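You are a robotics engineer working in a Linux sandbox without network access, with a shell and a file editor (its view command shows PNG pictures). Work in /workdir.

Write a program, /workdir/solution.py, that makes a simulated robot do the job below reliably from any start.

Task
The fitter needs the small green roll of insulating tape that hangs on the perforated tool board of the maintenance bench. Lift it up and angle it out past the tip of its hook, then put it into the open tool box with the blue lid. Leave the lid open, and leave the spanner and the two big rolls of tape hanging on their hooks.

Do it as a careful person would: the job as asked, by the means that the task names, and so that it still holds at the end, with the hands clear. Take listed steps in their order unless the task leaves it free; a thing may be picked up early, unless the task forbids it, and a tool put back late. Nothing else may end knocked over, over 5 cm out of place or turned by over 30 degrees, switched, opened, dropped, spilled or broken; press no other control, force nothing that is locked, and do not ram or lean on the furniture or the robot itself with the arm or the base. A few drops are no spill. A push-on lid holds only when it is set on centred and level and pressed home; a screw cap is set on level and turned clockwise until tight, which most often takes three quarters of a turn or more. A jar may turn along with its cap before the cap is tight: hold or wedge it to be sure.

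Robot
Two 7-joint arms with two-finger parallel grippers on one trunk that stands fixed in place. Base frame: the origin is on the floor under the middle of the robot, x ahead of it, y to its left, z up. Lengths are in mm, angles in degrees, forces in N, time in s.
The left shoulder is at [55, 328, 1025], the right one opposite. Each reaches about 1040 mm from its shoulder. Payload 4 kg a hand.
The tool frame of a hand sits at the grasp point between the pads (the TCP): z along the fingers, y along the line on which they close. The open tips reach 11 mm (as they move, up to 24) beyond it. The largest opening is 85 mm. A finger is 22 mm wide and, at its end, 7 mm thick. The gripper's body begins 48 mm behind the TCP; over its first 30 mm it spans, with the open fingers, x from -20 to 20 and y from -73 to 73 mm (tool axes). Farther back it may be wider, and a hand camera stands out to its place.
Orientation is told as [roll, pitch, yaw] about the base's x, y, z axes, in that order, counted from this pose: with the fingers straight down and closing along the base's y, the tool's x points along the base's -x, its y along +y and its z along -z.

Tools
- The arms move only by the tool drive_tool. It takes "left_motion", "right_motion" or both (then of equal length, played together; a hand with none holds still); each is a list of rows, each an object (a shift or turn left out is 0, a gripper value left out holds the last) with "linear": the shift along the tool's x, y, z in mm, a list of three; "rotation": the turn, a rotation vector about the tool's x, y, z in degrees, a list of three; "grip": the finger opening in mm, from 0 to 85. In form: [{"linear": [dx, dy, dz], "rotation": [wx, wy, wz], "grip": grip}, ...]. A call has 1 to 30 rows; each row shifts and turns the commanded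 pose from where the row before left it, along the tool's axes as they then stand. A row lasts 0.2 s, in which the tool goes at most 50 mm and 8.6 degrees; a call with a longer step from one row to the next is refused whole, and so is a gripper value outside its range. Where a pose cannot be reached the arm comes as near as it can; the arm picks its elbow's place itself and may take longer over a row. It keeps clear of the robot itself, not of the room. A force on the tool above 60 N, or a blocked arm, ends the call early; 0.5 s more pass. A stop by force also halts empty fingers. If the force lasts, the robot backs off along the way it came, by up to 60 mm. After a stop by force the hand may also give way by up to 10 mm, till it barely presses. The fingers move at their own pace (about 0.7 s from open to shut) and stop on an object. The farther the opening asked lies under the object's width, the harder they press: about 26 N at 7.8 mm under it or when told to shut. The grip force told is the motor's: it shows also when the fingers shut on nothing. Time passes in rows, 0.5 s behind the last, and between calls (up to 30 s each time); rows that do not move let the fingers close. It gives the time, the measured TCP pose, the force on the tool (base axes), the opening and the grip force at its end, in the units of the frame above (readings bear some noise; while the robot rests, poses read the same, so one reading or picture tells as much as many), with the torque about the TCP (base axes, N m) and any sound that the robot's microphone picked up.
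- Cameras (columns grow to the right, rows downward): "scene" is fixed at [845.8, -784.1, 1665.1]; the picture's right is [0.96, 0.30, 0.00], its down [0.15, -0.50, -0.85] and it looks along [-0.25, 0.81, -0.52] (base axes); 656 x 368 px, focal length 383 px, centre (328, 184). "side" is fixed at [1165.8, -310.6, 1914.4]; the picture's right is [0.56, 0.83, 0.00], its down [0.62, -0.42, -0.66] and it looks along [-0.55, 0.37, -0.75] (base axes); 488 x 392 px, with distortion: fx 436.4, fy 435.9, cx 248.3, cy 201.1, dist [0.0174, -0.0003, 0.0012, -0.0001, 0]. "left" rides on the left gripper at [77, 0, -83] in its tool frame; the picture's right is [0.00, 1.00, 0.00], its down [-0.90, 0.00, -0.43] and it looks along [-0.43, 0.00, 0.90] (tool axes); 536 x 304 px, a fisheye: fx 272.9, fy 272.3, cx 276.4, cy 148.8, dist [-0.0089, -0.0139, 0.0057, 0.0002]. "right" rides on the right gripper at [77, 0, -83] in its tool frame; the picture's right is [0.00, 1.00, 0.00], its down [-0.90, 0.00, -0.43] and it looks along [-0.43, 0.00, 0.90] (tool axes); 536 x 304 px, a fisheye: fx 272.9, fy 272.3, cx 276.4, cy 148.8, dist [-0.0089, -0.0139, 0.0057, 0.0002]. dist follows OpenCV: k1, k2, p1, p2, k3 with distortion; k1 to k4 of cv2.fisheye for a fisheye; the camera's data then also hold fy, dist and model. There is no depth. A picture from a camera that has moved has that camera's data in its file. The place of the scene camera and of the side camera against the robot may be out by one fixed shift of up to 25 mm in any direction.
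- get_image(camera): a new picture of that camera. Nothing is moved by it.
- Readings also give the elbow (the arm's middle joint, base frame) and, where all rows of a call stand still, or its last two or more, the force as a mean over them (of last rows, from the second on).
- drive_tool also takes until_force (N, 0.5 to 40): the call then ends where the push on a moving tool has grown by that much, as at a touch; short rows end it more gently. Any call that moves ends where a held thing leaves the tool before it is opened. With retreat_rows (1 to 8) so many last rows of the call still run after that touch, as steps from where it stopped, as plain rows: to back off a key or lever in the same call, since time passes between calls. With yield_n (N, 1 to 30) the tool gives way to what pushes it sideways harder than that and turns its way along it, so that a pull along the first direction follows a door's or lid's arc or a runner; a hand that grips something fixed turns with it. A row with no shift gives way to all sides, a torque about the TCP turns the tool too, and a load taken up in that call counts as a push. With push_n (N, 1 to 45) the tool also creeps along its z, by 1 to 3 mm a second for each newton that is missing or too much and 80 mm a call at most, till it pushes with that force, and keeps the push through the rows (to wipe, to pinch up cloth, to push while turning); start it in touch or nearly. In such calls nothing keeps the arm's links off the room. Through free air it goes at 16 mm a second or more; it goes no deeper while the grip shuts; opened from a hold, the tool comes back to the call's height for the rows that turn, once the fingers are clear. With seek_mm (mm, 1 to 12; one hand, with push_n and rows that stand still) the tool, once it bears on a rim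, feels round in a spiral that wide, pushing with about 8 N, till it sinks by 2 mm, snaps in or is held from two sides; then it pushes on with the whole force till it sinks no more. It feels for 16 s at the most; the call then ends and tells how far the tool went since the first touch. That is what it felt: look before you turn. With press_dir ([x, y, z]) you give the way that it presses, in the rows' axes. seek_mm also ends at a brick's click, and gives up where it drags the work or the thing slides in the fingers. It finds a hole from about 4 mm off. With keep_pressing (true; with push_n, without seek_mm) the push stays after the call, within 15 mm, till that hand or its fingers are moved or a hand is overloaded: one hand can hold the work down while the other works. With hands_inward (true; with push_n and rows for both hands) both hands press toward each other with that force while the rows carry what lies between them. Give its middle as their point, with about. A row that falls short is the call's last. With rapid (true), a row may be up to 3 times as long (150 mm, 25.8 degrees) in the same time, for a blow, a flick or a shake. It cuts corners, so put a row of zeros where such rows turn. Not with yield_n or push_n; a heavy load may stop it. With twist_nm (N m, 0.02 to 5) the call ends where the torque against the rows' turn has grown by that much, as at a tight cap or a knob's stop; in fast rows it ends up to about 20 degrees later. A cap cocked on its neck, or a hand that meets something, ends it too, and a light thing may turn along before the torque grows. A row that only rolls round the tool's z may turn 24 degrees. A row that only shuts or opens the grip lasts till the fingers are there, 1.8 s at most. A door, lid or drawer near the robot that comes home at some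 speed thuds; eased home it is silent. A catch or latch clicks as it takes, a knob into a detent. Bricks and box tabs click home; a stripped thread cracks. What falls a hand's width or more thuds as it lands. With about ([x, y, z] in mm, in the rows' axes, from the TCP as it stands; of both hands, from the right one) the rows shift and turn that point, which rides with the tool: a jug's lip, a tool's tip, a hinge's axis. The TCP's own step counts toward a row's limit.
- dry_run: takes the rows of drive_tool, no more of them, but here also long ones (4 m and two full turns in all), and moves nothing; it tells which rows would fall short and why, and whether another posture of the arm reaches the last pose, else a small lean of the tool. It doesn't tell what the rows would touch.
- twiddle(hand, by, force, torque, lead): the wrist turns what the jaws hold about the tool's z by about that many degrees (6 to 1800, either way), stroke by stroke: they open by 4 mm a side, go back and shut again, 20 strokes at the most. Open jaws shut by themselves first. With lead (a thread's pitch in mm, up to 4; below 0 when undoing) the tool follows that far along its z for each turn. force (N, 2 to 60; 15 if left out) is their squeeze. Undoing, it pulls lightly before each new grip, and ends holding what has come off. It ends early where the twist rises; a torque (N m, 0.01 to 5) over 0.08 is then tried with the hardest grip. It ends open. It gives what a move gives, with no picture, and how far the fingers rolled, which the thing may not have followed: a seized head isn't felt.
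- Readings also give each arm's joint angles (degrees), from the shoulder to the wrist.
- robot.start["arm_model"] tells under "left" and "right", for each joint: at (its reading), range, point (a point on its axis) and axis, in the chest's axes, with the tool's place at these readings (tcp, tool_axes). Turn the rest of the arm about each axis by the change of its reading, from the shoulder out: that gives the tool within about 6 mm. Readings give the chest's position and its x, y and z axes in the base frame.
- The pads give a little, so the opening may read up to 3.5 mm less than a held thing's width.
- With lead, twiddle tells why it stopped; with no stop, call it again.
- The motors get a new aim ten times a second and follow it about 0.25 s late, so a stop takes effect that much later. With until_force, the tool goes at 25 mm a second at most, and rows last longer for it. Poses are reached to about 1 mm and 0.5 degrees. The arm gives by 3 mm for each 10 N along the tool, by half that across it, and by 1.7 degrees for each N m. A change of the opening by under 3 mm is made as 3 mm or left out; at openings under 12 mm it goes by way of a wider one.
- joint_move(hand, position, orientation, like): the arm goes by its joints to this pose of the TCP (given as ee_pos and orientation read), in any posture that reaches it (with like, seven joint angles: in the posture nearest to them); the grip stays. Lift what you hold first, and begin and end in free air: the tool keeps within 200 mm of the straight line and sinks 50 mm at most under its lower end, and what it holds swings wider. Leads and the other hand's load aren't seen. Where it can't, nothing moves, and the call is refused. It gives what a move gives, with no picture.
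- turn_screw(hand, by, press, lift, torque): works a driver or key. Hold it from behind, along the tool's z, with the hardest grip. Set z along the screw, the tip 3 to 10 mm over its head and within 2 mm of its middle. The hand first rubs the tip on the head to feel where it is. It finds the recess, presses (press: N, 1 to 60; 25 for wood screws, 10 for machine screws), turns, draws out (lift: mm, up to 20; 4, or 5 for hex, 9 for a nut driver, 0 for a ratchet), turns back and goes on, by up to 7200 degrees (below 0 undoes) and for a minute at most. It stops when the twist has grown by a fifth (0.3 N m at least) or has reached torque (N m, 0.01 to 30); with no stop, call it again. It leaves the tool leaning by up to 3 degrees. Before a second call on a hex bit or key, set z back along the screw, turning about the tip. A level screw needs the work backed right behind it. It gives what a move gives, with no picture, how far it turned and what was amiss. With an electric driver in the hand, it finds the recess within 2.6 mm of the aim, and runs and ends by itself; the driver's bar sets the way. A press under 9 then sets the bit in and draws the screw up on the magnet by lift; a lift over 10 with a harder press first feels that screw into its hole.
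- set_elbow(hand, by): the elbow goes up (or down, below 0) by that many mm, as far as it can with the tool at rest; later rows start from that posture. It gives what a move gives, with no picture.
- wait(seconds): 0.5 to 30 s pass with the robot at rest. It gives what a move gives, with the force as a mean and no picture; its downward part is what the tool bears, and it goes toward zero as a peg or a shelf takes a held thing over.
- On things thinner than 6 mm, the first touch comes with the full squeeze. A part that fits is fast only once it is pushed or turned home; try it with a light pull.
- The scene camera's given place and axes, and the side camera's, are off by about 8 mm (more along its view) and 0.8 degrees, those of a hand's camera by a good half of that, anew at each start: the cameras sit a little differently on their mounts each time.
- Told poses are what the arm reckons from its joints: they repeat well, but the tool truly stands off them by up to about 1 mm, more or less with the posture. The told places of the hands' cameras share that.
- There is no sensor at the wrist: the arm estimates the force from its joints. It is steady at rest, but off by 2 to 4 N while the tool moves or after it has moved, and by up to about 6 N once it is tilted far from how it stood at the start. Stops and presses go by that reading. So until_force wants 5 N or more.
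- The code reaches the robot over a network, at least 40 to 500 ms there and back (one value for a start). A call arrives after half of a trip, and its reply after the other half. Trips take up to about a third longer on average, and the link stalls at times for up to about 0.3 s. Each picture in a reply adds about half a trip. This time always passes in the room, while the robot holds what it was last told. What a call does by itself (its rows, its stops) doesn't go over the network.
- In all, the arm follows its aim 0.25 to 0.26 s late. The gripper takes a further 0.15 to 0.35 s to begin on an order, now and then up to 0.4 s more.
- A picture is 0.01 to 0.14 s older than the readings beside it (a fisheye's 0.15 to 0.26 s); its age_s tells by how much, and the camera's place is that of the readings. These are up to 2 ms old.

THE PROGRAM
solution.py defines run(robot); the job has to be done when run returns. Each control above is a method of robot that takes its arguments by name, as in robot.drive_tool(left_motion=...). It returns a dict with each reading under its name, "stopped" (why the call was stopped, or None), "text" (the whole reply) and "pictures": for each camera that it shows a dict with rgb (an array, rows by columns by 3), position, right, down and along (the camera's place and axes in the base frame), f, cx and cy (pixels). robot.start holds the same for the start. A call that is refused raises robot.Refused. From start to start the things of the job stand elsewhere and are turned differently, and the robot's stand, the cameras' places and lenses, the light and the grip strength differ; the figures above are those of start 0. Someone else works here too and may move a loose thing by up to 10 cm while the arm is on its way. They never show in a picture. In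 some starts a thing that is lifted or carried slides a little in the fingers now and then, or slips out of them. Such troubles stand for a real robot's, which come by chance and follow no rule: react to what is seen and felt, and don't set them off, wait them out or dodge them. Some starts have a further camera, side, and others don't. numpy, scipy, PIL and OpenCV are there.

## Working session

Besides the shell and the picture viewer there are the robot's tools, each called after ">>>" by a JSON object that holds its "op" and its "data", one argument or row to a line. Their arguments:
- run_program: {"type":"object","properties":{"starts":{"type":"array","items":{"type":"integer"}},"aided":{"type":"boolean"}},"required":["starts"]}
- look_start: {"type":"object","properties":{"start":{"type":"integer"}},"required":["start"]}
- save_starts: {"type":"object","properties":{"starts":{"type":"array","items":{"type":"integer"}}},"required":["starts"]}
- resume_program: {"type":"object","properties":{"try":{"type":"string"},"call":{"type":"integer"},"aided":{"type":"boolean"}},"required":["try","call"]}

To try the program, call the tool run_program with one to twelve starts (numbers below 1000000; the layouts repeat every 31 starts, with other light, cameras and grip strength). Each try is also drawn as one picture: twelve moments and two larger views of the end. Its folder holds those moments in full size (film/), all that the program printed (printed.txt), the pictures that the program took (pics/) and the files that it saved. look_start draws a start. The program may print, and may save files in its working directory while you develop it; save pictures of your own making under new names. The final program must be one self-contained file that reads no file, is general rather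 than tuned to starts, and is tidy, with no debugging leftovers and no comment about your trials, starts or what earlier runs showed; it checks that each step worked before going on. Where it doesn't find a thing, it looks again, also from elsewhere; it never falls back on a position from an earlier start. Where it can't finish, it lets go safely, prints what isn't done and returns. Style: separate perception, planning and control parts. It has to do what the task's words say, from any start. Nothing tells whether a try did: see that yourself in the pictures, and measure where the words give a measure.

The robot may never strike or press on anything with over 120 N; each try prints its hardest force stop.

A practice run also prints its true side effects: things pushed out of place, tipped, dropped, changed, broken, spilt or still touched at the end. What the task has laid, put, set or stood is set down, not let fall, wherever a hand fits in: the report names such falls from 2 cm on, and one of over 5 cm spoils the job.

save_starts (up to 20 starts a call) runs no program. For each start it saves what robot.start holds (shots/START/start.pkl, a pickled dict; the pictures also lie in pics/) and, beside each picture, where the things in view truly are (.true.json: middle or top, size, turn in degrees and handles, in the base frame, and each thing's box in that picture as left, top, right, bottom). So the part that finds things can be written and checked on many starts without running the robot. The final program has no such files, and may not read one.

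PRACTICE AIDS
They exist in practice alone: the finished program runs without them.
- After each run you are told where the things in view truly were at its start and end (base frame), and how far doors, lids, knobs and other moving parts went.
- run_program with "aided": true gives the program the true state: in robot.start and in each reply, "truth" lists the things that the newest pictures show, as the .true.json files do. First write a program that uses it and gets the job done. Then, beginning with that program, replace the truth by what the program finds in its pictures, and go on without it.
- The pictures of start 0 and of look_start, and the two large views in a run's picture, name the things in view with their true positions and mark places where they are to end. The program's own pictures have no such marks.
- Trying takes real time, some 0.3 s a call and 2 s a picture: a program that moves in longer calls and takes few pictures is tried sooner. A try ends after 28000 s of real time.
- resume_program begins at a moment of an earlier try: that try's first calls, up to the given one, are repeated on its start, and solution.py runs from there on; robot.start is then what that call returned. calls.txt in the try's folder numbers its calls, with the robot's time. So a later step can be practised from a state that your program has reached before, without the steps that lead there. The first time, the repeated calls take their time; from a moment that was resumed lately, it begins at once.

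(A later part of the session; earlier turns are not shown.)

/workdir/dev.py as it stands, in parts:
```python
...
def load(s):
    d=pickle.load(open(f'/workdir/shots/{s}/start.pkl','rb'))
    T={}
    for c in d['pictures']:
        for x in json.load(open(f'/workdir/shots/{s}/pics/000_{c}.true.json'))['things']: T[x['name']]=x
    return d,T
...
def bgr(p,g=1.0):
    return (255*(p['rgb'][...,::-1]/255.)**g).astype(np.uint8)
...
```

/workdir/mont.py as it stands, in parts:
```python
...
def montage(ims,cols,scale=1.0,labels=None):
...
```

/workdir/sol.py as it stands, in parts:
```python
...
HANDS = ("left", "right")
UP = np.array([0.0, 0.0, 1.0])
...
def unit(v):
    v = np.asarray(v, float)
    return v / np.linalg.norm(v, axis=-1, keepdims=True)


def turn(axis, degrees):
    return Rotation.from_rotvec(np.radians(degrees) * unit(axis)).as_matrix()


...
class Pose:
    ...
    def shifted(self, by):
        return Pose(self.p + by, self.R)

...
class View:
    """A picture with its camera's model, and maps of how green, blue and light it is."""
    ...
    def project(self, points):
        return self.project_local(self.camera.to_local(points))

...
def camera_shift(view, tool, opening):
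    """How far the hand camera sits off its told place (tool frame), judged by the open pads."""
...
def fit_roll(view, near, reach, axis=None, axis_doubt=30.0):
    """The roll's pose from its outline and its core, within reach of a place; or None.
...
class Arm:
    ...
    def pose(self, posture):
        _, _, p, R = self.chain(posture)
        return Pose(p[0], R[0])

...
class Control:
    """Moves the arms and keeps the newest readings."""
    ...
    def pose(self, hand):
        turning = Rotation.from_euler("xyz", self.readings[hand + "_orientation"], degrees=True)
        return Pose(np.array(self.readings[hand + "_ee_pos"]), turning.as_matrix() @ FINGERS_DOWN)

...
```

View /workdir/runs/006_start1/film.png

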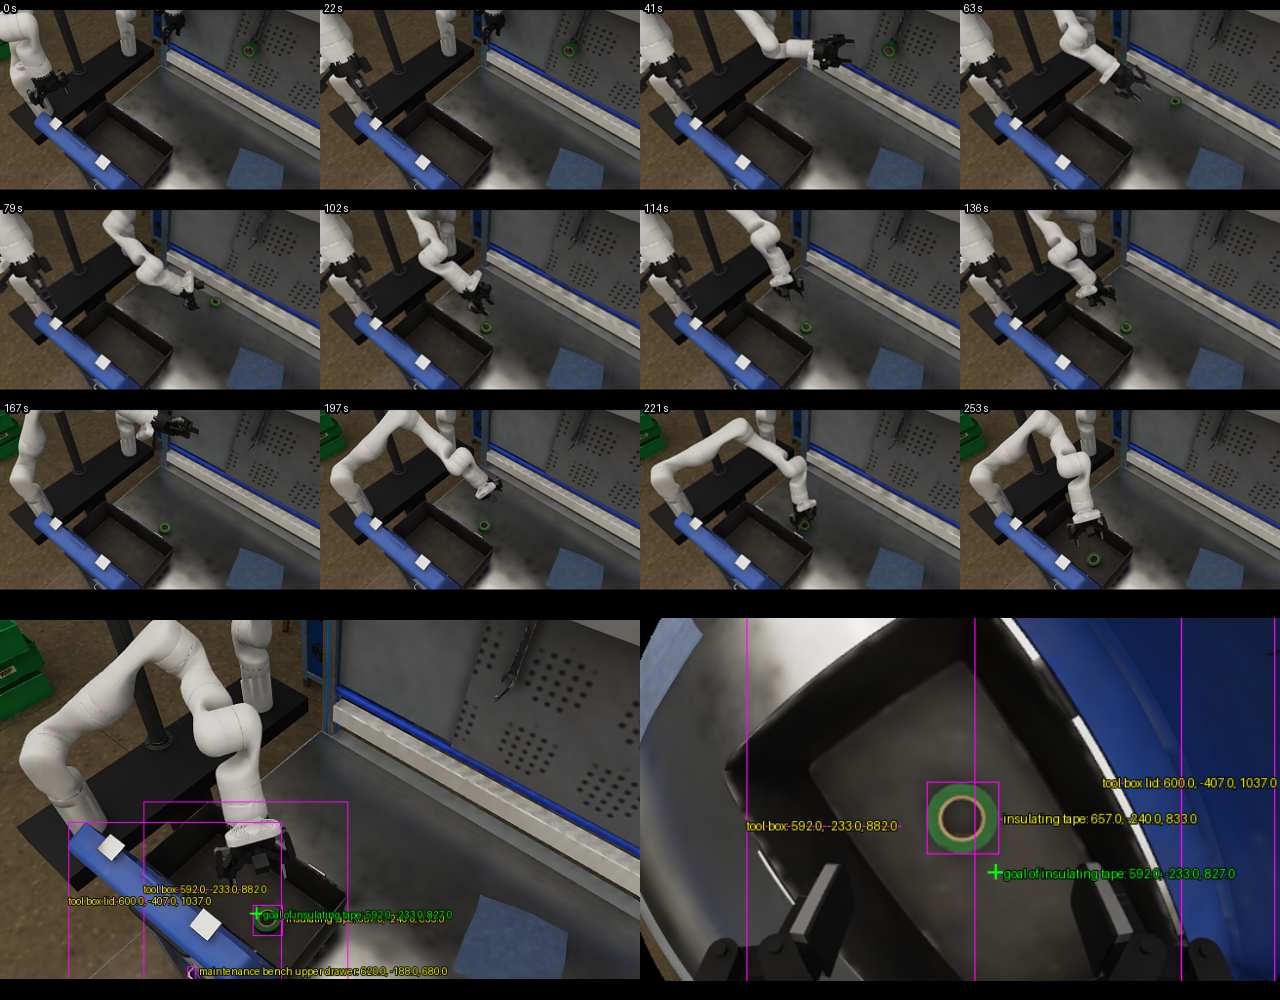

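```bash
cd /workdir; cat runs/006_start4/full.txt | cut -c1-210
```

```text
survey [722.9 -32.7 820. ] 63.6
   3.9 joint l [ 413.1  231.4 1128.4] q [-13.  16. -64.  87.  37.  97. 138.] F [ 2.5 -0.5  0. ] o 85.2  dq 0.2 gap 47  
   5.8 joint l [ 510.   150.4 1248.8] q [  7.  12. -54.  82.  61.  86. 124.] F [-1.5  1.  -0.2] o 85.2  dq 1.6 gap 60  
   7.9 joint l [ 628.9  162.4 1295.4] q [ 27.  24. -29.  75.  86.  88. 112.] F [-1.5  1.2  0.5] o 85.2  dq 1.7 gap 73  
   8.9 joint l [ 638.4  188.6 1311.6] q [ 28.  24. -25.  72.  87.  89. 106.] F [-1.7 -0.2  1.1] o 85.2  dq 1.8 gap 74  
   10.2 joint l [ 657.   189.5 1279.1] q [ 29.  30. -24.  64.  83.  92. 102.] F [-1.3  1.4  3. ] o 85.2  dq 3.1 gap 53  
   13.9 joint r [ 410.  -328.1 1158.8] q [-115.  -20.  -81.   84.  -25.   96. -124.] F [-0.8  0.  -0.4] o 85.2  dq 1.5 gap 54  
   15.7 joint r [ 436.  -305.4 1187.6] q [-115.  -14.  -89.   79.  -25.   95. -104.] F [-2.2  0.9  0.8] o 85.2  dq 0.5 gap 73  
   21.1 joint r [ 455.  -190.5 1384.6] q [-112.    0. -106.   58.  -32.   94.  -11.] F [-2.   4.2 -1.8] o 85.2  dq 13.5 gap 71  
inspect_box box err [-2.2 -1.6] 0.0
   26.0 joint l [ 641.2  168.3 1297.4] q [ 31.  27. -24.  65.  82.  91.  80.] F [-1.4  0.8  0.5] o 85.2  dq 0.3 gap 70  
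   27.9 joint l [ 619.3  144.1 1290.8] q [ 33.  26. -25.  66.  77.  91.  57.] F [-0.3  1.4  1.1] o 85.2  dq 1.9 gap 71  
   31.7 joint l [ 557.    94.1 1278.3] q [ 36.  19. -26.  67.  63.  89.  -2.] F [0.5 1.7 0.8] o 85.2  dq 1.6 gap 73  
   35.4 joint l [ 481.4   42.  1271.4] q [ 40.  13. -24.  69.  49.  87. -62.] F [2.3 2.  1.6] o 85.2  dq 0.4 gap 79  
   36.7 joint l [ 481.3  -18.2 1227.3] q [ 36.  15. -29.  72.  44.  76. -68.] F [-0.6  1.4  0.8] o 85.2  dq 1.4 gap 64  
   39.7 joint l [ 460.6   47.3 1244.5] q [ 34.   7. -27.  77.  40.  78. -78.] F [-0.4  0.4  0. ] o 85.2  dq 0.5 gap 79  
   42.3 joint l [ 424.6   95.3 1250.5] q [  34.   -6.  -16.   89.   29.   68. -113.] F [1.8 0.3 0.5] o 85.2  dq 1.1 gap 76  
   44.6 joint l [ 396.4  184.  1166.6] q [  28.   -4.  -15.   94.   25.   78. -144.] F [-0.4  1.1  0.8] o 85.2  dq 0.6 gap 53  
   48.5 joint l [ 393.9   71.5 1106.5] q [  37.    2.  -24.  103.   36.   63. -112.] F [-0.3  3.1  1. ] o 85.2  dq 2.1 gap 72  
   50.5 joint l [ 363.9  -32.3 1138.8] q [ 41.   1. -29. 105.  42.  50. -89.] F [-0.1  1.7  0.2] o 85.2  dq 2.1 gap 55  
   53.1 joint l [ 373.6   -2.3 1130.8] q [ 40.  -2. -28. 110.  45.  48. -94.] F [-0.5 -0.8  0.8] o 85.2  dq 4.5 gap 70  
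   55.0 joint l [ 415.8  108.2 1135.9] q [  18.   -7.  -39.  117.   54.   50. -117.] F [-0.7  0.6  0.6] o 85.2  dq 1.0 gap 74  
   55.9 joint l [ 422.3  114.  1142.1] q [  18.   -7.  -39.  116.   54.   51. -118.] F [-1.5  0.  -0.7] o 85.2  dq 0.6 gap 72  
   56.8 joint l [ 439.4  131.2 1159.7] q [  16.   -6.  -38.  112.   53.   55. -120.] F [-2.   0.1  0.2] o 85.2  dq 0.9 gap 70  
   57.7 joint l [ 440.9  133.9 1161.8] q [  16.   -6.  -38.  112.   53.   55. -121.] F [-1.3 -0.3  0.7] o 85.2  dq 1.2 gap 71  
   58.9 joint l [ 485.5  152.  1197.7] q [  14.   -2.  -36.  103.   54.   60. -122.] F [-1.3  0.2  1.1] o 85.2  dq 9.4 gap 80  
   60.4 joint l [ 532.1  159.5 1186.2] q [  27.    3.  -19.  102.   59.   57. -123.] F [-1.6  2.1  2.7] o 85.2  dq 0.5 gap 49  
   65.2 joint r [ 657.8 -168.3 1222.9] q [-121.  -17. -112.   85.  -48.   44.   17.] F [-2.8  7.7 -1.4] o 85.2  dq 3.9 gap 62  
   66.4 joint r [ 673.5 -195.7 1132.8] q [-124.  -24. -115.   92.  -49.   36.   20.] F [-1.8  7.4 -1.9] o 85.2  dq 2.8 gap 51  
   69.2 joint l [ 537.8  129.7 1214.5] q [  29.    4.  -21.  100.   63.   57. -121.] F [-0.5  1.9  0.8] o 85.2  dq 4.0 gap 60  
   70.7 joint l [ 580.7   51.2 1290.6] q [  38.    8.  -14.   90.   73.   54. -110.] F [0.4 2.6 1.4] o 85.2  dq 2.9 gap 93  
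   72.3 joint l [ 665.    13.5 1307.4] q [ 40.  21. -11.  71.  71.  55. -96.] F [0.1 1.  2.1] o 85.2  dq 1.1 gap 76  
   75.3 joint l [ 875.4  100.5 1166.5] q [ 24.  54. -19.  26.  59.  65. -68.] F [-0.3  1.1  2. ] o 85.2  dq 0.8 gap 72  
   78.0 joint l [ 837.3  -35.4 1196. ] q [ 28.  52. -25.  25.  50.  59. -77.] F [-0.2  2.5  1. ] o 85.2  dq 1.7 gap 71  
Setback: the roll was not found.
   82.4 joint l [ 787.3  114.3 1237.6] q [ 29.  43. -17.  37.  66.  75. -36.] F [ 0.2 -0.8  0.4] o 85.2  dq 0.3 gap 73  
   84.9 joint l [ 677.8  173.7 1303.3] q [ 36.  34. -10.  50.  76.  91.  -3.] F [-0.1  2.   1.5] o 85.2  dq 1.3 gap 75  
hanging_roll err [-5.5 -7.2  1.5] yaw -0.9 shifts {'left': array([2.7, 2.4, 0.1]), 'right': array([ 3. , -0.1, -0.6])}
box_has_moved False
   92.9 drive l [ 677.7  173.6 1303.2] q [ 36.  34. -10.  50.  76.  91.  -3.] F [0.  2.  1.3] o 85.2  gap 75  
begin left gap 34 merit 28 slant 55 z [ 7.8  5.6 -2.8] qend [ 50.  64. 130.  49. -73.  76.  67.]
   95.7 joint l [ 709.8  230.2 1305.6] q [47. 36. 28. 50. 54. 77. 30.] F [-0.6  0.4  0.7] o 85.2  dq 0.5 gap 78  
   98.2 joint l [ 862.6  129.1 1302.9] q [42. 49. 41. 32. 30. 52. 65.] F [-0.4  3.2  1.2] o 85.2  dq 30.3 gap 115  
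Setback: the left arm did not get where it should: None.
   101.5 joint l [ 742.8  159.1 1303.1] q [ 50.  42.  37.  38.  39.  75. 110.] F [0.8 0.9 0.8] o 85.2  dq 0.9 gap 74  
   103.4 joint l [ 669.4  157.8 1300.5] q [ 55.  38.  35.  42.  43.  85. 132.] F [1.9 1.6 0.2] o 85.2  dq 0.1 gap 58  
hanging_roll err [-6.3 -4.9  2.2] yaw -0.9 shifts {'left': array([2.7, 2.4, 0.1]), 'right': array([ 3. , -0.1, -0.6])}
box_has_moved False
   111.7 drive l [ 669.8  158.1 1300.3] q [ 55.  38.  35.  42.  43.  85. 132.] F [1.9 1.9 0.2] o 85.2  gap 58  
begin left gap 31 merit 26 slant 50 z [ 7.3  6.3 -2.6] qend [43. 41. 41. 38. 23. 68. 31.]
   113.9 joint l [ 691.   166.  1317.5] q [ 56.  38.  39.  46.  44.  77. 106.] F [ 0.5  1.8 -0.5] o 85.2  dq 0.9 gap 70  
   118.8 joint l [ 728.6  201.9 1257. ] q [61. 40. 54. 64. 41. 57. 23.] F [0.4 1.4 1. ] o 85.2  dq 1.4 gap 39  
   119.6 joint l [ 729.   201.8 1255. ] q [61. 40. 53. 64. 41. 57. 23.] F [-0.3  1.6  2.5] o 85.2  dq 1.7 gap 38  
hanging_roll err [-1.7 -5.9  0.2] yaw -0.9 shifts {'left': array([3.6, 1.2, 2.8]), 'right': array([ 3. , -0.1, -0.6])}
   122.9 drive l [ 779.2  251.9 1238. ] q [52. 42. 51. 62. 40. 50. 24.] F [0.1 0.7 0.6] o 85.2  gap 46  
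hanging_roll err [-0.1 -4.8 -0.4] yaw -0.9 shifts {'left': array([4. , 1.2, 2.9]), 'right': array([ 3. , -0.1, -0.6])}
   127.9 drive l [ 824.7  304.7 1223.6] q [43. 45. 49. 59. 38. 45. 26.] F [ 0.   0.2 -0.1] o 85.2  gap 27  
   129.7 drive l [ 824.7  304.8 1223.5] q [43. 45. 49. 59. 38. 45. 26.] F [-1.4  1.2  0.9] o 62.0  gap 27  
   134.8 drive l [ 825.   243.5 1266.7] q [34. 44. 36. 33. 22. 66. 34.] F [-0.4  3.   0.3] o 62.0  gap 43  
   136.8 drive l [ 784.7  199.7 1282.7] q [41. 42. 38. 36. 24. 69. 31.] F [ 1.4  1.2 -0.4] o 62.0  gap 54  
box_has_moved False
inspect_hold c [-3.1  0.7 15. ] ax [-7.5  0.6  6.6] true [-7.2 -0.  16.7]
begin left gap 45 merit 46 slant 49 z [ 5.   5.6 -6.6] qend [  60.   51.  -14.   93.   53.   78. -147.]
   142.8 joint r [ 594.2 -311.6 1182.2] q [-123.   -6. -108.   96.  -35.   44.   40.] F [-1.5  7.3 -0.4] o 85.2  dq 2.9 gap 117  
   147.4 joint l [ 501.1   33.9 1241. ] q [ 54.  20.  -0.  59.  37.  90. -32.] F [ 1.1  2.1 -0.9] o 62.0  dq 2.1 gap 54  
   148.8 joint l [ 424.2   15.6 1233.6] q [ 59.  17.  -7.  64.  39.  96. -43.] F [0.2 1.2 1. ] o 62.0  dq 2.0 gap 48  
   151.8 joint l [ 420.2   10.6 1135. ] q [ 58.  23. -12.  76.  44.  92. -83.] F [0.2 2.3 3.1] o 48.4  dq 46.7 gap 31 stopped (left hand): the held thing left the tool; the commanded pose is now the measured on
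Setback: the roll has slipped out of the fingers.
   153.4 joint l [ 393.     0.3 1171.3] q [ 56.  18. -16.  73.  40.  94. -92.] F [ 0.3  1.7 -0.5] o 48.4  dq 1.2 gap 48  
   155.2 joint l [ 449.4   -5.4 1206.7] q [ 56.  18. -16.  76.  54.  88. -74.] F [-0.5  1.5 -0.6] o 48.4  dq 1.5 gap 47  
   157.7 joint l [ 579.3   86.6 1260.8] q [ 47.  20. -10.  76.  68.  80. -56.] F [-1.1  2.8  0.8] o 48.4  dq 0.5 gap 62  
   158.9 joint l [ 651.2  185.4 1295.7] q [ 39.  20.  -4.  76.  76.  74. -46.] F [0.6 0.4 1.8] o 48.4  dq 0.9 gap 88  
box_has_moved False
   163.9 joint l [ 578.5  166.4 1269.6] q [ 42.  14.  -7.  82.  68.  78. -56.] F [-0.6  0.6  0.7] o 48.4  dq 0.2 gap 79  
   165.6 joint l [ 445.9  155.5 1208.5] q [ 48.   4. -13.  95.  54.  84. -74.] F [1.8 1.5 1.3] o 48.4  dq 0.8 gap 71  
   168.2 joint l [ 348.1   23.1 1042.5] q [ 45.  18. -15.  88.  18.  78. -83.] F [0.7 1.7 2.8] o 48.4  dq 0.4 gap 67  
   169.0 joint l [ 342.9   13.2 1038.5] q [ 46.  19. -16.  87.  17.  78. -83.] F [1.  0.9 0.9] o 48.4  dq 0.2 gap 65  
inspect_loose_roll Roll(centre=array([388.4,  48.4, 835.4]), axis=array([ 0., -0., -1.]))
find_loose_roll Roll(centre=array([388.4,  48.4, 835.4]), axis=array([ 0., -0., -1.]))
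   178.6 drive r [ 594.2 -311.8 1181.5] q [-123.   -7. -108.   96.  -35.   44.   40.] F [-2.8  6.6 -1.8] o 85.2  gap 116  
begin right gap 35 merit 47 slant 0 z [  0.   0. -10.] qend [-108.  -34. -136.   78.  -24.   78.  101.]
   180.2 joint l [ 346.8  -38.5 1144.7] q [ 46.  10. -16.  80.  14.  76. -89.] F [ 0.5  1.8 -1. ] o 48.4  dq 2.2 gap 72  
   182.6 joint l [ 350.1 -102.  1567.8] q [  41.    2.  -13.   43.   -5.   65. -116.] F [1.  0.  0.6] o 48.4  dq 2.7 gap 73  
   183.8 joint l [ 270.8  -39.6 1709.8] q [  41.   -4.  -15.   32.   -4.   64. -122.] F [0.7 1.2 0.6] o 48.4  dq 3.7 gap 93  
   186.6 joint r [ 545.6  -66.3 1244. ] q [-122.  -14. -118.   75.  -47.   73.   62.] F [-1.3  5.7 -1.4] o 85.2  dq 5.9 gap 73  
   188.3 joint r [ 427.   117.7 1190.5] q [-123.  -21. -140.   71.  -51.   79.   73.] F [ 0.6  1.9 -0.4] o 85.2  dq 2.8 gap 51  
   189.5 joint r [ 411.1  137.  1081.9] q [-120.  -26. -145.   77.  -45.   71.   75.] F [-0.3  0.7  0.1] o 85.2  dq 5.8 gap 41  
   190.6 joint r [ 402.6  132.3 1010.2] q [-119.  -30. -149.   82.  -38.   64.   75.] F [ 0.   1.  -0.2] o 85.2  dq 5.4 gap 45  
   192.6 joint r [355.3  80.9 965.2] q [-105.  -38. -138.   74.  -22.   80.   99.] F [-0.3 -0.3  1.1] o 85.2  dq 3.7 gap 54  
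   194.4 joint r [388.4  48.4 991.6] q [-107.  -35. -133.   78.  -25.   78.  102.] F [-1.6  0.1  0.7] o 85.2  dq 2.5 gap 42  
   198.5 drive r [388.1  52.4 914.4] q [-107.  -40. -134.   85.  -30.   68.  105.] F [ 0.6 -0.3  1.6] o 85.2  gap 41  
   200.6 drive r [385.5  52.  913.3] q [-107.  -39. -134.   86.  -30.   67.  106.] F [ 1.1 -0.9  1. ] o 85.2  gap 43  
   204.2 drive r [386.   52.5 842.4] q [-108.  -45. -138.   90.  -34.   58.  109.] F [-1.3 -0.2  0.9] o 85.2  gap 4  
   205.8 drive r [385.9  52.5 842.4] q [-108.  -44. -138.   91.  -34.   57.  109.] F [-0.6  0.6  0.9] o 61.6  gap 3  
   209.0 drive r [386.2  51.9 993.2] q [-106.  -35. -132.   77.  -26.   79.  102.] F [ 0.4 -0.4 -0.6] o 61.6  gap 43  
box_has_moved False
inspect_hold c [-0.1  0.3 11.9] ax [-0.2  0.1 10. ] true [-4.   0.4 12.9]
begin right gap 19 merit 18 slant 1 z [ 1.9  1.2 -9.7] qend [ -6.  70. -71.  61.  67.  72. -21.]
   215.8 joint r [ 519.4  235.9 1168.3] q [-103.  -44. -136.   40.   -0.   69.   98.] F [-1.8  6.  -2.5] o 61.2  dq 1.5 gap 44  
   216.8 joint r [ 556.   237.4 1213.8] q [-104.  -44. -133.   38.    1.   64.   99.] F [-2.   7.3 -1.9] o 61.2  dq 3.3 gap 53  
   218.9 joint r [ 710.    27.5 1279.6] q [-111.  -50. -101.   43.  -12.   57.  100.] F [-2.2  8.7 -0.7] o 60.1  dq 0.9 gap 66  
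   220.9 joint r [ 565.4 -120.5 1326.1] q [-109.  -23. -111.   50.   -6.   82.   95.] F [-1.5  5.2 -0.7] o 60.1  dq 2.9 gap 30  
   223.0 joint r [ 360.7   24.7 1215.5] q [ -80.  -14. -116.   70.   -8.   82.   78.] F [-0.9  3.  -2.2] o 60.1  dq 4.8 gap 24  
Setback: joint_move was refused: it found no way there; nothing moved.
box_has_moved False
inspect_hold c [ 0.1  0.6 13.5] ax [ 0.8  0.  10. ] true [-3.3 -0.2 14.5]
begin right gap 16 merit 18 slant 4 z [ 2.6  3.5 -9. ] qend [  8.  50. -14.  72.  -8.  38. -87.]
   228.3 joint r [ 374.8  -28.5 1266.5] q [-69.  -6. -97.  70. -14.  84.  54.] F [-1.8  3.9 -1.2] o 60.1  dq 1.8 gap 66  
Setback: joint_move was refused: it found no way there; nothing moved.
box_has_moved False
inspect_hold c [ 0.4  0.4 13.5] ax [ 0.8  0.1 10. ] true [-3.7 -0.  14.6]
begin right gap 16 merit 19 slant 5 z [ 2.6  3.5 -9. ] qend [  4.  52. -22.  72.   3.  38. -94.]
   232.5 joint r [ 381.4  -34.1 1270.9] q [-68.  -6. -93.  70. -16.  84.  54.] F [-3.3  4.1 -0.9] o 60.1  dq 2.3 gap 68  
Setback: joint_move was refused: it found no way there; nothing moved.
box_has_moved False
inspect_hold c [ 0.6  0.8 13.4] ax [ 0.8  0.1 10. ] true [-3.2 -0.1 15.3]
begin right gap 17 merit 17 slant 5 z [ 2.   5.  -8.4] qend [ 13.  54.   0.  64. 143. -48.  42.]
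   238.7 joint r [ 643.2 -241.8 1455.3] q [-47.   7. -69.  65.  26.  46.  47.] F [-2.1  9.2 -2.5] o 60.1  dq 1.0 gap 169  
   241.8 joint r [ 777.8 -296.5 1567.2] q [-26.  20. -44.  59.  63.   8.  44.] F [-2.2 11.4 -4. ] o 60.1  dq 3.1 gap 252  
Setback: joint_move was refused: it found no way there; nothing moved.
box_has_moved False
inspect_hold c [-0.7  1.8 14.2] ax [ 0.7  0.1 10. ] true [-3.3 -0.2 14.4]
begin right gap 19 merit 23 slant 4 z [ 2.7  3.5 -9. ] qend [ 10.  54. -18.  65.  -0.  40. -94.]
   249.5 joint r [ 850.5 -233.  1277. ] q [ -7.  33. -30.  53.  30.  36. -26.] F [-2.   7.4 -2.2] o 60.1  dq 0.9 gap 238  
   256.0 joint r [ 724.3  -33.6 1028.9] q [ 11.  46. -19.  48.   1.  65. -98.] F [-0.3  2.1 -0.1] o 60.1  dq 1.4 gap 60  
box_has_moved False
lay right gap 19 merit 23 slant 4 z [ 2.7  3.5 -9. ] qend [ 10.  54. -18.  65.  -0.  40. -94.]
inspect_hold c [-0.7  1.  11.4] ax [1.5 0.  9.9] true [-4.7  0.3 12.2]
   265.0 drive r [722.  -33.1 869.2] q [ 10.  53. -18.  65.  -1.  41. -94.] F [-1.   3.2  0.5] o 60.1  gap 7  
   268.8 drive r [723.6 -34.  856. ] q [ 10.  54. -18.  65.  -1.  40. -94.] F [-1.9  2.7  1. ] o 60.1  gap -5 stopped in row 15 (right hand): the force on the tool changed by as much as was asked; the commanded
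   270.2 drive r [723.6 -34.  855.9] q [ 10.  54. -18.  65.  -1.  40. -94.] F [-2.2  2.5  0.4] o 76.0  gap -5  
   271.8 drive r [723.1 -33.9 881.3] q [ 10.  52. -17.  64.  -1.  43. -94.] F [-1.   2.9 -0.4] o 76.0  gap 18  
   274.4 drive r [ 723.6  -33.6 1027.6] q [ 12.  46. -16.  48.  -2.  64. -97.] F [-2.1  3.9 -0.9] o 76.0  gap 59  
   275.9 drive r [ 723.6  -34.3 1028.7] q [ 12.  46. -16.  48.  -2.  64. -97.] F [-2.8  3.9  0.1] o 84.8  gap 59  
lay true [730.0, -26.0, 833.0] tilt 180
Done: the roll lies in the tool box.
```

```bash
cd /workdir; for s in 0 2 3 5; do echo == $s; grep -v '^   [0-9]' runs/006_start$s/full.txt | cut -c1-170 | head -14; done; cat runs/006_start1/calls.txt | sed -n 25,45p | cut -c1-200; cat runs/006_start1/printed.txt
```

```text
== 0
survey [ 600.7 -105.9  820. ] -81.0
hanging_roll err [  0.  -10.9  -0.4] yaw 0.3 shifts {'right': array([-0.5, -0.9,  1.8])}
inspect_box box err [3.8 8.2] -0.1
Setback: the roll is out of reach.
hanging_roll err [-3.  -7.2 -4.2] yaw 0.3 shifts {'right': array([-0.5, -0.9,  1.8])}
box_has_moved False
Setback: the roll is out of reach.
hanging_roll err [-0.5 -8.3  0.9] yaw 0.3 shifts {'right': array([-0.5, -0.9,  1.8])}
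box_has_moved False
Setback: the roll is out of reach.
hanging_roll err [-1.1 -9.8 -2.9] yaw 0.3 shifts {'right': array([-0.5, -0.9,  1.8])}
box_has_moved False
Setback: the roll is out of reach.
hanging_roll err [ -0.2 -10.8   4. ] yaw 0.3 shifts {'right': array([-0.5, -0.9,  1.8])}
== 2
survey [ 680.9 -199.   820. ] -57.0
hanging_roll err [-5.3 -1.7 -2.2] yaw -0.5 shifts {'right': array([ 1.5,  0.8, -6.6])}
inspect_box box err [ 5.1 12.6] 1.0
begin right gap 35 merit 39 slant 50 z [7.7 6.4 0. ] qend [-115.  -58.  -79.   74. -125.   62.  -13.]
hanging_roll err [-0.2 -8.2 -0. ] yaw -0.5 shifts {'right': array([ 0.1,  1.3, -7.4])}
hanging_roll err [ 0.6 -6.7 -0.1] yaw -0.5 shifts {'right': array([ 0.2,  1.1, -6.9])}
box_has_moved False
inspect_hold c [-4.5  0.3 15.1] ax [-7.4  0.4  6.7] true [-9.5  0.1 16.7]
begin right gap 19 merit 27 slant 48 z [ 4.7 -3.7 -8. ] qend [-119.  -80.  -88.   76.  -65.   61.  -14.]
box_has_moved False
lay right gap 19 merit 27 slant 48 z [ 4.7 -3.7 -8. ] qend [-119.  -80.  -88.   76.  -65.   61.  -14.]
inspect_hold c [-4.4  0.6 14.6] ax [-7.5  0.4  6.6] true [-9.3  0.4 16.6]
lay true [699.0, -164.0, 833.0] tilt 180
Done: the roll lies in the tool box.
== 3
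survey [ 639.8 -164.4  820. ] 118.2
hanging_roll err [-6.8 -5.8 -5.2] yaw -0.5 shifts {'right': array([ 4.3,  0.4, -2.4])}
inspect_box box err [-2.6 -3.6] 0.0
begin left gap 50 merit 39 slant 50 z [7.7 6.4 0. ] qend [ 44.  39.  23.  56.  63.  63. -12.]
hanging_roll err [ 0.7 -7.4 -0.1] yaw -0.5 shifts {'right': array([ 4.3,  0.4, -2.4]), 'left': array([ 1.3, -3.9, -3.2])}
hanging_roll err [ 1.2 -6.2  0.2] yaw -0.5 shifts {'right': array([ 4.3,  0.4, -2.4]), 'left': array([ 1.2, -4.2, -3.1])}
box_has_moved False
inspect_hold c [-5.8  0.4 14.2] ax [-7.4  0.3  6.7] true [-10.4   0.6  15. ]
begin left gap 22 merit 28 slant 48 z [ 2.5 -6.  -7.6] qend [ 27.  56. -12.  66. -28.  27.  92.]
box_has_moved False
lay left gap 22 merit 28 slant 48 z [ 2.5 -6.  -7.6] qend [ 27.  56. -12.  66. -28.  27.  92.]
inspect_hold c [-4.9  0.  14.6] ax [-7.5  0.2  6.6] true [-10.1   1.   15.9]
lay true [658.0, -191.0, 833.0] tilt 180
Done: the roll lies in the tool box.
== 5
survey [ 680.6 -145.1  820. ] 115.8
hanging_roll err [-6.  -4.1 -1.3] yaw 0.1 shifts {'right': array([-2.2, -0.1,  7. ])}
inspect_box box err [ 5.8 -3.6] 0.3
begin left gap 50 merit 37 slant 50 z [ 7.5  6.4 -1.3] qend [52. 37. 31. 52. 48. 68.  4.]
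hanging_roll err [-1.2 -7.6  0.1] yaw 0.1 shifts {'right': array([-2.2, -0.1,  7. ]), 'left': array([ 2.6, -1.8,  2.2])}
hanging_roll err [ 0.5 -5.6 -0.4] yaw 0.1 shifts {'right': array([-2.2, -0.1,  7. ]), 'left': array([ 2.1, -1.7,  2.7])}
box_has_moved False
inspect_hold c [-6.1  0.6 14.3] ax [-7.3  0.5  6.8] true [-10.3   0.7  15.2]
begin left gap 22 merit 28 slant 47 z [ 4.  -4.6 -7.9] qend [ 39.  53.  12.  70. -46.  27.  22.]
box_has_moved False
lay left gap 22 merit 28 slant 47 z [ 4.  -4.6 -7.9] qend [ 39.  53.  12.  70. -46.  27.  22.]
inspect_hold c [-7.   0.1 11.8] ax [-7.5  0.4  6.6] true [-11.7   0.6  14.3]
lay true [679.0, -146.0, 833.0] tilt 180
Done: the roll lies in the tool box.
25 57.3 s drive_tool
26 57.4 s get_image
27 57.8 s get_image
28 59.2 s wait
29 59.4 s get_image
30 63.4 s joint_move
31 63.9 s get_image
32 64.3 s get_image
33 64.7 s get_image
34 64.9 s get_image
35 65.1 s get_image
36 65.3 s get_image
37 67.5 s joint_move
38 68.6 s wait
39 68.7 s get_image
40 73.6 s drive_tool
41 75.4 s joint_move
42 77.2 s joint_move
43 79.0 s joint_move
44 81.6 s joint_move
45 82.7 s wait
Setback: the roll has slipped out of the fingers.
Setback: the roll has slipped out of the fingers.
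Setback: no clear path for the left arm.
Setback: the roll has slipped out of the fingers.
Setback: the roll has slipped out of the fingers.
Done: the roll lies in the tool box.
```

```bash
cd /workdir; cat dev.py; cat feas.py; cat mont.py; cat > calib.py <<'EOF'
import pickle, glob, numpy as np, sys
from sol import *
np.set_printoptions(precision=1, suppress=True, linewidth=200)
def tool_of(read, hand):
    c=Control.__new__(Control); c.readings=read; return c.pose(hand)
S=[]
for s in range(40):
    st=pickle.load(open(f'shots/{s}/start.pkl','rb'))
    for h in HANDS:
        sh=camera_shift(View(st['pictures'][h]), tool_of(st,h), st[h+'_opening'])
        S.append(sh if sh is not None else [np.nan]*3)
S=np.array(S); print(np.isnan(S[:,0]).sum(), np.nanmean(S,0), np.nanstd(S,0)); print(S.reshape(-1,6))
EOF
OMP_NUM_THREADS=1 python3 calib.py
```

```text
import pickle,json,os,numpy as np,cv2
from mont import montage
def load(s):
    d=pickle.load(open(f'/workdir/shots/{s}/start.pkl','rb'))
    T={}
    for c in d['pictures']:
        for x in json.load(open(f'/workdir/shots/{s}/pics/000_{c}.true.json'))['things']: T[x['name']]=x
    return d,T
def proj(p,X):
    X=np.atleast_2d(np.asarray(X,float))-p['position']
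    x,y,z=X@np.asarray(p['right']),X@np.asarray(p['down']),X@np.asarray(p['along'])
    m=p.get('model'); fy=p.get('fy',p['f'])
    if m=='fisheye':
        r=np.hypot(x,y)+1e-9; t=np.arctan2(r,z); k=p['dist']
        td=t*(1+k[0]*t**2+k[1]*t**4+k[2]*t**6+k[3]*t**8); a,b=x/r*td,y/r*td
    else:
        z=np.where(z>1,z,np.nan)
        a,b=x/z,y/z
        if m:
            k=p['dist']; r2=a*a+b*b; g=1+k[0]*r2+k[1]*r2**2+k[4]*r2**3
            a,b=a*g+2*k[2]*a*b+k[3]*(r2+2*a*a), b*g+k[2]*(r2+2*b*b)+2*k[3]*a*b
    return np.c_[p['f']*a+p['cx'],fy*b+p['cy']]
def ray(p,uv):
    uv=np.atleast_2d(np.asarray(uv,float)); K=np.array([[p['f'],0,p['cx']],[0,p.get('fy',p['f']),p['cy']],[0,0,1]])
    m=p.get('model')
    if m=='fisheye': n=cv2.fisheye.undistortPoints(uv[:,None],K,np.asarray(p['dist']))[:,0]
    else: n=cv2.undistortPoints(uv[:,None],K,np.asarray(p.get('dist',np.zeros(5)),float))[:,0]
    d=n[:,:1]*p['right']+n[:,1:]*np.asarray(p['down'])+p['along']
    return d/np.linalg.norm(d,axis=1,keepdims=True)
def bgr(p,g=1.0):
    return (255*(p['rgb'][...,::-1]/255.)**g).astype(np.uint8)
def rz(a):
    a=np.radians(a);return np.array([[np.cos(a),-np.sin(a),0],[np.sin(a),np.cos(a),0],[0,0,1]])
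def bench(T):
    t=T['insulating tape']; return np.array(t['centre'][:2]+[0]),rz(t['yaw']-170)
def drawbox(im,p,lo,hi,o,R,sc,col):
    import itertools
    C=np.array(list(itertools.product(*zip(lo,hi))),float)
    for i in range(8):
        for j in range(i+1,8):
            if bin(i^j).count('1')==1:
                L=np.linspace(C[i],C[j],40)@R.T+o; q=proj(p,L); q=q[np.isfinite(q).all(1)&(np.abs(q)<3000).all(1)]
                if len(q)>1: cv2.polylines(im,[np.round((q+.5)*sc-.5).astype(np.int32)],False,col,1)
def tri(O,D):
    A=np.zeros((3,3));b=np.zeros(3)
    for o,d in zip(O,D):
        M=np.eye(3)-np.outer(d,d);A+=M;b+=M@o
    X=np.linalg.solve(A,b)
    return X,[np.linalg.norm(np.cross(X-o,d)) for o,d in zip(O,D)]
def boxframe(T):
    t=T['tool box']; return np.array(t['centre'][:2]+[820.]),rz(t['yaw'])
def lidframe(o,R):
    a=np.radians(75); return o+R@[0,106,124],R@np.array([[1,0,0],[0,np.cos(a),np.sin(a)],[0,np.sin(a),-np.cos(a)]]).T
import sys,time; sys.path.insert(0,'/workdir')
from dev import *; from sol import *
np.set_printoptions(precision=0,suppress=True)
def setup(s):
    d,T=load(s);t=T['insulating tape'];b=T['tool box']
    w=World(Pose.upright(t['centre'][:2]+[820],t['yaw']-170),Pose.upright(b['centre'][:2]+[820],b['yaw']))
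    arms={h:Arm(d,h) for h in HANDS}; return d,w,arms,{h:arms[h].rest for h in HANDS}
def slant(h): return round(np.degrees(np.arccos(h.axis[2])))
if __name__=='__main__':
  for s in map(int,sys.argv[1:]):
    d,w,arms,Q=setup(s); out=f'{s}'; t0=time.time()
    for h in HANDS:
        P=Planner(arms,Q,h,w,np.random.default_rng(0)); R=P.hook_routes()
        out+=f' | {h[0]} g0={P.gap(Q[h])[0]:.0f}'
        if not R: continue
        r=R[0]; out+=f' pick sl{slant(r.hold)} z{r.poses[2].R[2,2]:.1f} gap{r.gap:.0f} m{r.merit:.0f}'
        B=Planner(arms,{**Q,h:r.posture},h,w,np.random.default_rng(0),r.hold).box_routes(r.hold)
        if B: b=B[0]; out+=f' put gap{b.gap:.0f} m{b.merit:.0f} tilt{np.degrees(np.arccos(-b.poses[0].R[2,2])):.0f}'
    print(out,f'{time.time()-t0:.0f}s',flush=True)
import sys,cv2,numpy as np
def montage(ims,cols,scale=1.0,labels=None):
    h=max(i.shape[0] for i in ims); w=max(i.shape[1] for i in ims)
    rows=(len(ims)+cols-1)//cols
    M=np.zeros((rows*h,cols*w,3),np.uint8)
    for k,i in enumerate(ims):
        i=i.copy()
        if labels: cv2.putText(i,str(labels[k]),(4,18),0,0.6,(0,255,255),2)
        M[k//cols*h:k//cols*h+i.shape[0],k%cols*w:k%cols*w+i.shape[1]]=i
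    return cv2.resize(M,None,fx=scale,fy=scale,interpolation=cv2.INTER_AREA if scale<1 else cv2.INTER_CUBIC)
0 [ 1.6 -0.1  1. ] [4.1 2.8 6.3]
[[  2.2  -1.1  -2.4  -1.4  -1.2   1.8]
 [ -3.1   1.7   4.2   4.3   3.5   4.2]
 [ -1.9   2.1   2.7   0.9   1.2  -5.1]
 [  0.3  -3.5  -2.9   4.    0.8  -2. ]
 [  3.6   1.7   1.6   2.7   0.6  -0.1]
 [  1.5  -2.2   2.3  -2.9   0.2   7.9]
 [  3.8  -5.7   3.7  -0.8   3.5   4.5]
 [  1.6   0.4 -10.7  -1.9  -4.8   3. ]
 [  3.9   2.6   0.8   1.    3.8  -5.7]
 [ -4.2   4.2   6.9  -7.6  -2.2   8.6]
 [ -0.2  -2.7   6.   -2.6   0.6  11.7]
 [  1.7  -2.9  -3.3  -0.3   4.5   8.2]
 [ -0.6   1.6  -5.1  -2.2  -1.7  14.6]
 [ -1.6  -0.2   9.8   3.8   0.3  -4.3]
 [ -4.    1.4   6.6  10.2  -5.2  -6.9]
 [ -1.6  -0.7  -2.3   2.6   1.8  -6.4]
 [ -1.7   0.9   6.7   5.7   2.9  -3.1]
 [ -1.9  -0.4   0.7   4.7  -0.7  -4.5]
 [ -5.6  -1.7   6.9  11.8  -2.1  -5.8]
 [  8.8  -4.1  -9.    4.4   2.2   4.6]
 [ -0.   -2.2   2.8  -4.2   3.4  14.7]
 [ -0.2  -2.8   2.1   7.9   0.2  -6.3]
 [ -5.1  -7.4   2.7   6.2  -1.2 -12.5]
 [  7.7  -0.6  -5.9   9.3  -2.6  -2.9]
 [  1.    1.7   2.9   1.7  -2.6   4.2]
 [ -0.8  -1.8   3.9  -0.2   1.1  -0.1]
 [  5.2   7.2   0.1   1.3  -3.2   3.9]
 [  6.9   2.    5.4   5.6  -2.   -8.7]
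 [ -8.7  -0.7  11.2   3.5   2.5   2.8]
 [  0.7  -3.9   1.2   7.9   2.5  -2.6]
 [  1.4  -1.5   6.6   6.5   3.9 -16.4]
 [ -1.7   2.8  -2.    3.3  -2.    1.8]
 [  1.3  -0.4   4.7   2.5  -0.9   3.5]
 [  4.8   0.4   1.    2.6   1.5   3.2]
 [  0.1   3.6   6.1   7.4   2.4  -6.1]
 [  1.5   3.8   2.4  -2.9  -3.3  -1.9]
 [ -2.5  -2.2   7.5   3.6  -1.4  -4.4]
 [  4.4   3.    6.7   5.8  -0.7 -11.5]
 [  8.   -2.5  -7.1  -1.4   4.7  10.4]
 [  0.7  -3.   11.5   1.9  -2.4  -4.5]]
```

```bash
cd /workdir; cat > calib2.py <<'EOF'
import pickle, glob, numpy as np, sys
import sol
from sol import *
np.set_printoptions(precision=1, suppress=True, linewidth=200)
def tool_of(read, hand):
    c=Control.__new__(Control); c.readings=read; return c.pose(hand)
D=[]
for f in sorted(glob.glob(sys.argv[1]+'/log.pkl')):
    L=pickle.load(open(f,'rb')); sh={}
    for e in L:
        if e['cam'] in HANDS and e['read'][e['cam']+'_opening']>83 and 'hand_view' in e['stack']:
            s=camera_shift(View(e['pic']),tool_of(e['read'],e['cam']),e['read'][e['cam']+'_opening'])
            if s is not None: sh.setdefault(e['cam'],[]).append(s)
    print(f,{h:(np.median(v,0),np.std(v,0),len(v)) for h,v in sh.items()})
    for i,e in enumerate(L):
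        if e['cam'] in sh and 'hand_view' in e['stack'] and 'insulating tape' in e['truth']:
            t=e['truth']['insulating tape']; tool=tool_of(e['read'],e['cam'])
            D.append(dict(f=f,i=i,pic=e['pic'],tool=tool,shift=np.median(sh[e['cam']],0),t=t,stack=[s for s in e['stack'] if s in('inspect_hook','take_from_hook','inspect_hold','take_up','inspect_loose_roll','inspect_box','advance')][-1]))
pickle.dump(D,open('calibD.pkl','wb')); print(len(D))
EOF
OMP_NUM_THREADS=1 python3 calib2.py 'runs/00[56]*'
cat > calib3.py <<'EOF'
import pickle, sys, numpy as np, sol
from sol import *
np.set_printoptions(precision=1, suppress=True, linewidth=200)
D=pickle.load(open('calibD.pkl','rb'))
if len(sys.argv)>1: sol.ROLL_RADIUS,sol.CORE_RADIUS=map(float,sys.argv[1:3]); off=np.array(list(map(float,sys.argv[3:6])))
else: off=0
rows=[]
for d in D:
    if d['stack']=='inspect_box': continue
    v=View(d['pic']); v.camera=v.camera.shifted(d['tool'].R@(d['shift']-off)); c=np.array(d['t']['centre'])
    hang=abs(c[2]-1220)<1 and d['stack']!='inspect_hold'
    ax=turn(UP,d['t']['yaw']-170)[:,1] if hang else None
    r=fit_roll(v,c,40,ax,4)
    dist=np.linalg.norm(c-v.camera.p)
    if r is None: print(d['f'][5:16],d['i'],d['stack'],'NONE',round(dist),v.project(c),c); continue
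    e=r.centre-c; u=unit(c-v.camera.p); side=unit(np.cross(d['tool'].R[:,1],u))
    rows.append((d['stack'],dist,e@u,e@side,e@np.cross(u,side)))
    if '-v' in sys.argv: print(d['f'][5:16],d['i'],d['stack'],np.array(rows[-1][1:]),c)
for k in sorted({r[0] for r in rows}):
    A=np.array([r[1:] for r in rows if r[0]==k])
    for lo,hi in ((0,160),(160,235),(235,300),(300,900)):
        B=A[(A[:,0]>lo)&(A[:,0]<=hi)]
        if len(B): print(k,len(B),B.mean(0),B.std(0))
EOF
OMP_NUM_THREADS=1 python3 calib3.py 31 20.35 1.6 0 1.0
```

```text
runs/005_start27/log.pkl {'right': (array([ 4.6, -1.8, -9.4]), array([0.2, 0.4, 1.4]), 5)}
runs/006_start0/log.pkl {'right': (array([-0.5, -1.1,  1.7]), array([0.3, 0.3, 0.3]), 9)}
runs/006_start1/log.pkl {'right': (array([4.6, 2.9, 4.8]), array([0.2, 0.5, 0.4]), 9), 'left': (array([-1.8,  1.3,  3.6]), array([0.2, 0.4, 0.3]), 4)}
runs/006_start2/log.pkl {'right': (array([ 0.2,  1.1, -6.9]), array([0.7, 0.5, 1.5]), 5)}
runs/006_start3/log.pkl {'right': (array([ 4.4,  0.1, -2.3]), array([0.1, 0.3, 0. ]), 2), 'left': (array([ 1.2, -4.2, -3.2]), array([0.2, 0.1, 0.3]), 3)}
runs/006_start4/log.pkl {'left': (array([4.3, 1.6, 2.6]), array([0.7, 0.6, 0.8]), 11), 'right': (array([ 2.6, -0.1,  0.2]), array([0.3, 0.6, 0.5]), 5)}
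runs/006_start5/log.pkl {'right': (array([-2.5,  0.3,  7.1]), array([0.3, 0.4, 0.1]), 2), 'left': (array([ 2.6, -1.7,  2.3]), array([0.3, 0.3, 0.2]), 3)}
87
006_start1/ 20 inspect_hold NONE 124 [275.5 217.9] [724. 182. 949.]
006_start1/ 21 inspect_hook NONE 487 [399.8 404.8] [660. -19. 829.]
006_start1/ 29 inspect_hook NONE 437 [662.9  55. ] [660. -19. 829.]
006_start1/ 39 inspect_hook NONE 508 [ 516.6 -106.2] [657. -25. 829.]
006_start4/ 8 advance NONE 497 [ 45.7 -54.3] [ 832.  320. 1220.]
006_start4/ 9 advance NONE 488 [560.1  81.5] [ 832.  320. 1220.]
006_start4/ 10 advance NONE 566 [  16.3 -142.2] [ 832.  320. 1220.]
006_start4/ 11 advance NONE 368 [325.8 -78.9] [ 832.  320. 1220.]
006_start4/ 12 advance NONE 564 [-50.7  92.9] [ 832.  320. 1220.]
006_start4/ 13 advance NONE 219 [-66.5  60.5] [ 832.  320. 1220.]
006_start4/ 14 advance NONE 311 [-104.2  -56.1] [ 832.  320. 1220.]
006_start4/ 26 inspect_hook NONE 265 [481.3 528.7] [ 428.   21. 1217.]
006_start4/ 33 inspect_loose_roll NONE 88 [697.1 248.6] [ 428.   21. 1217.]
006_start4/ 34 take_up NONE 188 [313.1 578.7] [ 428.   21. 1217.]
006_start4/ 35 take_up NONE 253 [303.4 579.4] [ 428.   21. 1217.]
advance 2 [281.9   0.4  -0.8  -0.9] [8.9 0.4 0.3 1.5]
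advance 4 [309.5  -3.3   1.4  -0.2] [1.8 0.5 1.  0.3]
inspect_hold 18 [131.9  -0.    0.3   0. ] [5.5 0.8 0.5 0.7]
inspect_hook 16 [357.    2.    1.7   1.3] [28.4  1.1  1.4  1.9]
inspect_loose_roll 3 [267.9   3.   -0.5  -0.3] [4.9 1.5 0.8 0.6]
inspect_loose_roll 2 [306.2   1.8  -5.9  -5.2] [1.3 2.  6.6 5.4]
take_from_hook 6 [198.   -0.4   0.9   0.2] [4.9 1.1 0.6 0.3]
take_from_hook 6 [263.6   0.2   1.3  -0. ] [4.6 1.  0.8 0.4]
take_up 4 [188.4   1.7  -4.   -1.9] [2.  1.4 5.5 1.9]
take_up 4 [265.5   1.9  -5.   -2.5] [2.7 1.2 5.8 2.2]
```

```bash
cd /workdir; OMP_NUM_THREADS=1 python3 calib3.py 31 20.35 1.8 0 1.2 -v | grep -E 'take_up|loose'; cat > showlog.py <<'EOF'
import pickle,sys,cv2,numpy as np
from dev import *
L=pickle.load(open(sys.argv[1]+'/log.pkl','rb')); idx=list(map(int,sys.argv[2:]))
if not idx:
    for i,e in enumerate(L): print(i,e['cam'],e['read']['clock'],[s for s in e['stack'][-9:] if s not in('call','picture','g','view','hand_view','<listcomp>')][-3:],e['truth'].get('insulating tape',{}).get('centre'))
else:
    cv2.imwrite('view/log.png',montage([bgr(L[i]['pic'],0.8) for i in idx],2 if len(idx)<7 else 3,1.0 if len(idx)>2 else 1.4,[f"{i} {L[i]['cam']} {L[i]['read']['clock']}" for i in idx]))
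EOF
python3 showlog.py runs/006_start4 | head -20;  python3 showlog.py runs/006_start4 0 1 4 5 6 7
```

```text
006_start1/ 15 inspect_loose_roll [307.7  -0.3   0.5   0.2] [757. 267. 830.]
006_start1/ 16 take_up [270.    0.   -0.3  -0.5] [757. 267. 830.]
006_start1/ 17 take_up [191.   -0.1  -0.8  -0.4] [757. 267. 830.]
006_start1/ 28 inspect_loose_roll [273.3   4.   -0.3   0. ] [660. -19. 829.]
006_start1/ 36 inspect_loose_roll [261.5   0.7   0.1   0.2] [660. -19. 829.]
006_start1/ 37 take_up [264.8   1.9  -2.6  -1.9] [660. -19. 829.]
006_start1/ 38 take_up [188.9   1.4  -0.9  -1.2] [660. -19. 829.]
006_start1/ 46 inspect_loose_roll [269.2   3.8  -1.8  -1.2] [657. -25. 829.]
006_start1/ 47 take_up [264.9   2.   -3.2  -1.4] [657. -25. 829.]
006_start1/ 48 take_up [188.6   1.4  -1.4  -0.9] [657. -25. 829.]
006_start1/ 55 inspect_loose_roll [305.    3.6 -12.8 -10.6] [657. -25. 830.]
006_start1/ 56 take_up [262.8   3.3 -15.2  -6.1] [657. -25. 830.]
006_start1/ 57 take_up [185.5   3.7 -13.8  -5.3] [657. -25. 830.]
006_start4/ 33 inspect_loose_roll NONE 87 [703.7 215. ] [ 428.   21. 1217.]
006_start4/ 34 take_up NONE 188 [313.1 578.7] [ 428.   21. 1217.]
006_start4/ 35 take_up NONE 253 [303.5 579.4] [ 428.   21. 1217.]
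inspect_loose_roll 3 [268.    2.8  -0.7  -0.3] [4.9 1.5 0.8 0.6]
inspect_loose_roll 2 [306.4   1.6  -6.2  -5.2] [1.3 2.  6.6 5.4]
take_up 4 [188.5   1.6  -4.2  -1.9] [2.  1.4 5.5 1.9]
take_up 4 [265.6   1.8  -5.3  -2.5] [2.7 1.1 5.8 2.2]
0 left 11.3 ['still_hanging', 'inspect_hook', 'look_from_afar'] [832.0, 320.0, 1220.0]
1 right 22.2 ['know_box', 'inspect_box', 'look_from_afar'] [832.0, 320.0, 1220.0]
2 scene 22.2 ['advance', 'know_box', 'inspect_box'] [832.0, 320.0, 1220.0]
3 side 22.2 ['advance', 'know_box', 'inspect_box'] [832.0, 320.0, 1220.0]
4 scene 22.2 ['do', 'advance', 'find_loose_roll'] [832.0, 320.0, 1220.0]
5 side 22.2 ['do', 'advance', 'find_loose_roll'] [832.0, 320.0, 1220.0]
6 left 22.2 ['do', 'advance', 'find_loose_roll'] [832.0, 320.0, 1220.0]
7 right 22.2 ['do', 'advance', 'find_loose_roll'] [832.0, 320.0, 1220.0]
8 left 37.8 ['advance', 'find_loose_roll', 'look_from_afar'] [832.0, 320.0, 1220.0]
9 left 45.7 ['advance', 'find_loose_roll', 'look_from_afar'] [832.0, 320.0, 1220.0]
10 left 51.6 ['advance', 'find_loose_roll', 'look_from_afar'] [832.0, 320.0, 1220.0]
11 left 61.5 ['advance', 'find_loose_roll', 'look_from_afar'] [832.0, 320.0, 1220.0]
12 right 67.5 ['advance', 'find_loose_roll', 'look_from_afar'] [832.0, 320.0, 1220.0]
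13 left 76.3 ['advance', 'find_loose_roll', 'look_from_afar'] [832.0, 320.0, 1220.0]
14 left 79.1 ['advance', 'find_loose_roll', 'look_from_afar'] [832.0, 320.0, 1220.0]
15 left 86.0 ['still_hanging', 'inspect_hook', 'look_from_afar'] [832.0, 320.0, 1220.0]
16 scene 86.0 ['advance', 'know_box', 'box_has_moved'] [832.0, 320.0, 1220.0]
17 side 86.0 ['advance', 'know_box', 'box_has_moved'] [832.0, 320.0, 1220.0]
18 left 104.6 ['still_hanging', 'inspect_hook', 'look_from_afar'] [832.0, 320.0, 1220.0]
19 scene 104.6 ['advance', 'know_box', 'box_has_moved'] [832.0, 320.0, 1220.0]
```

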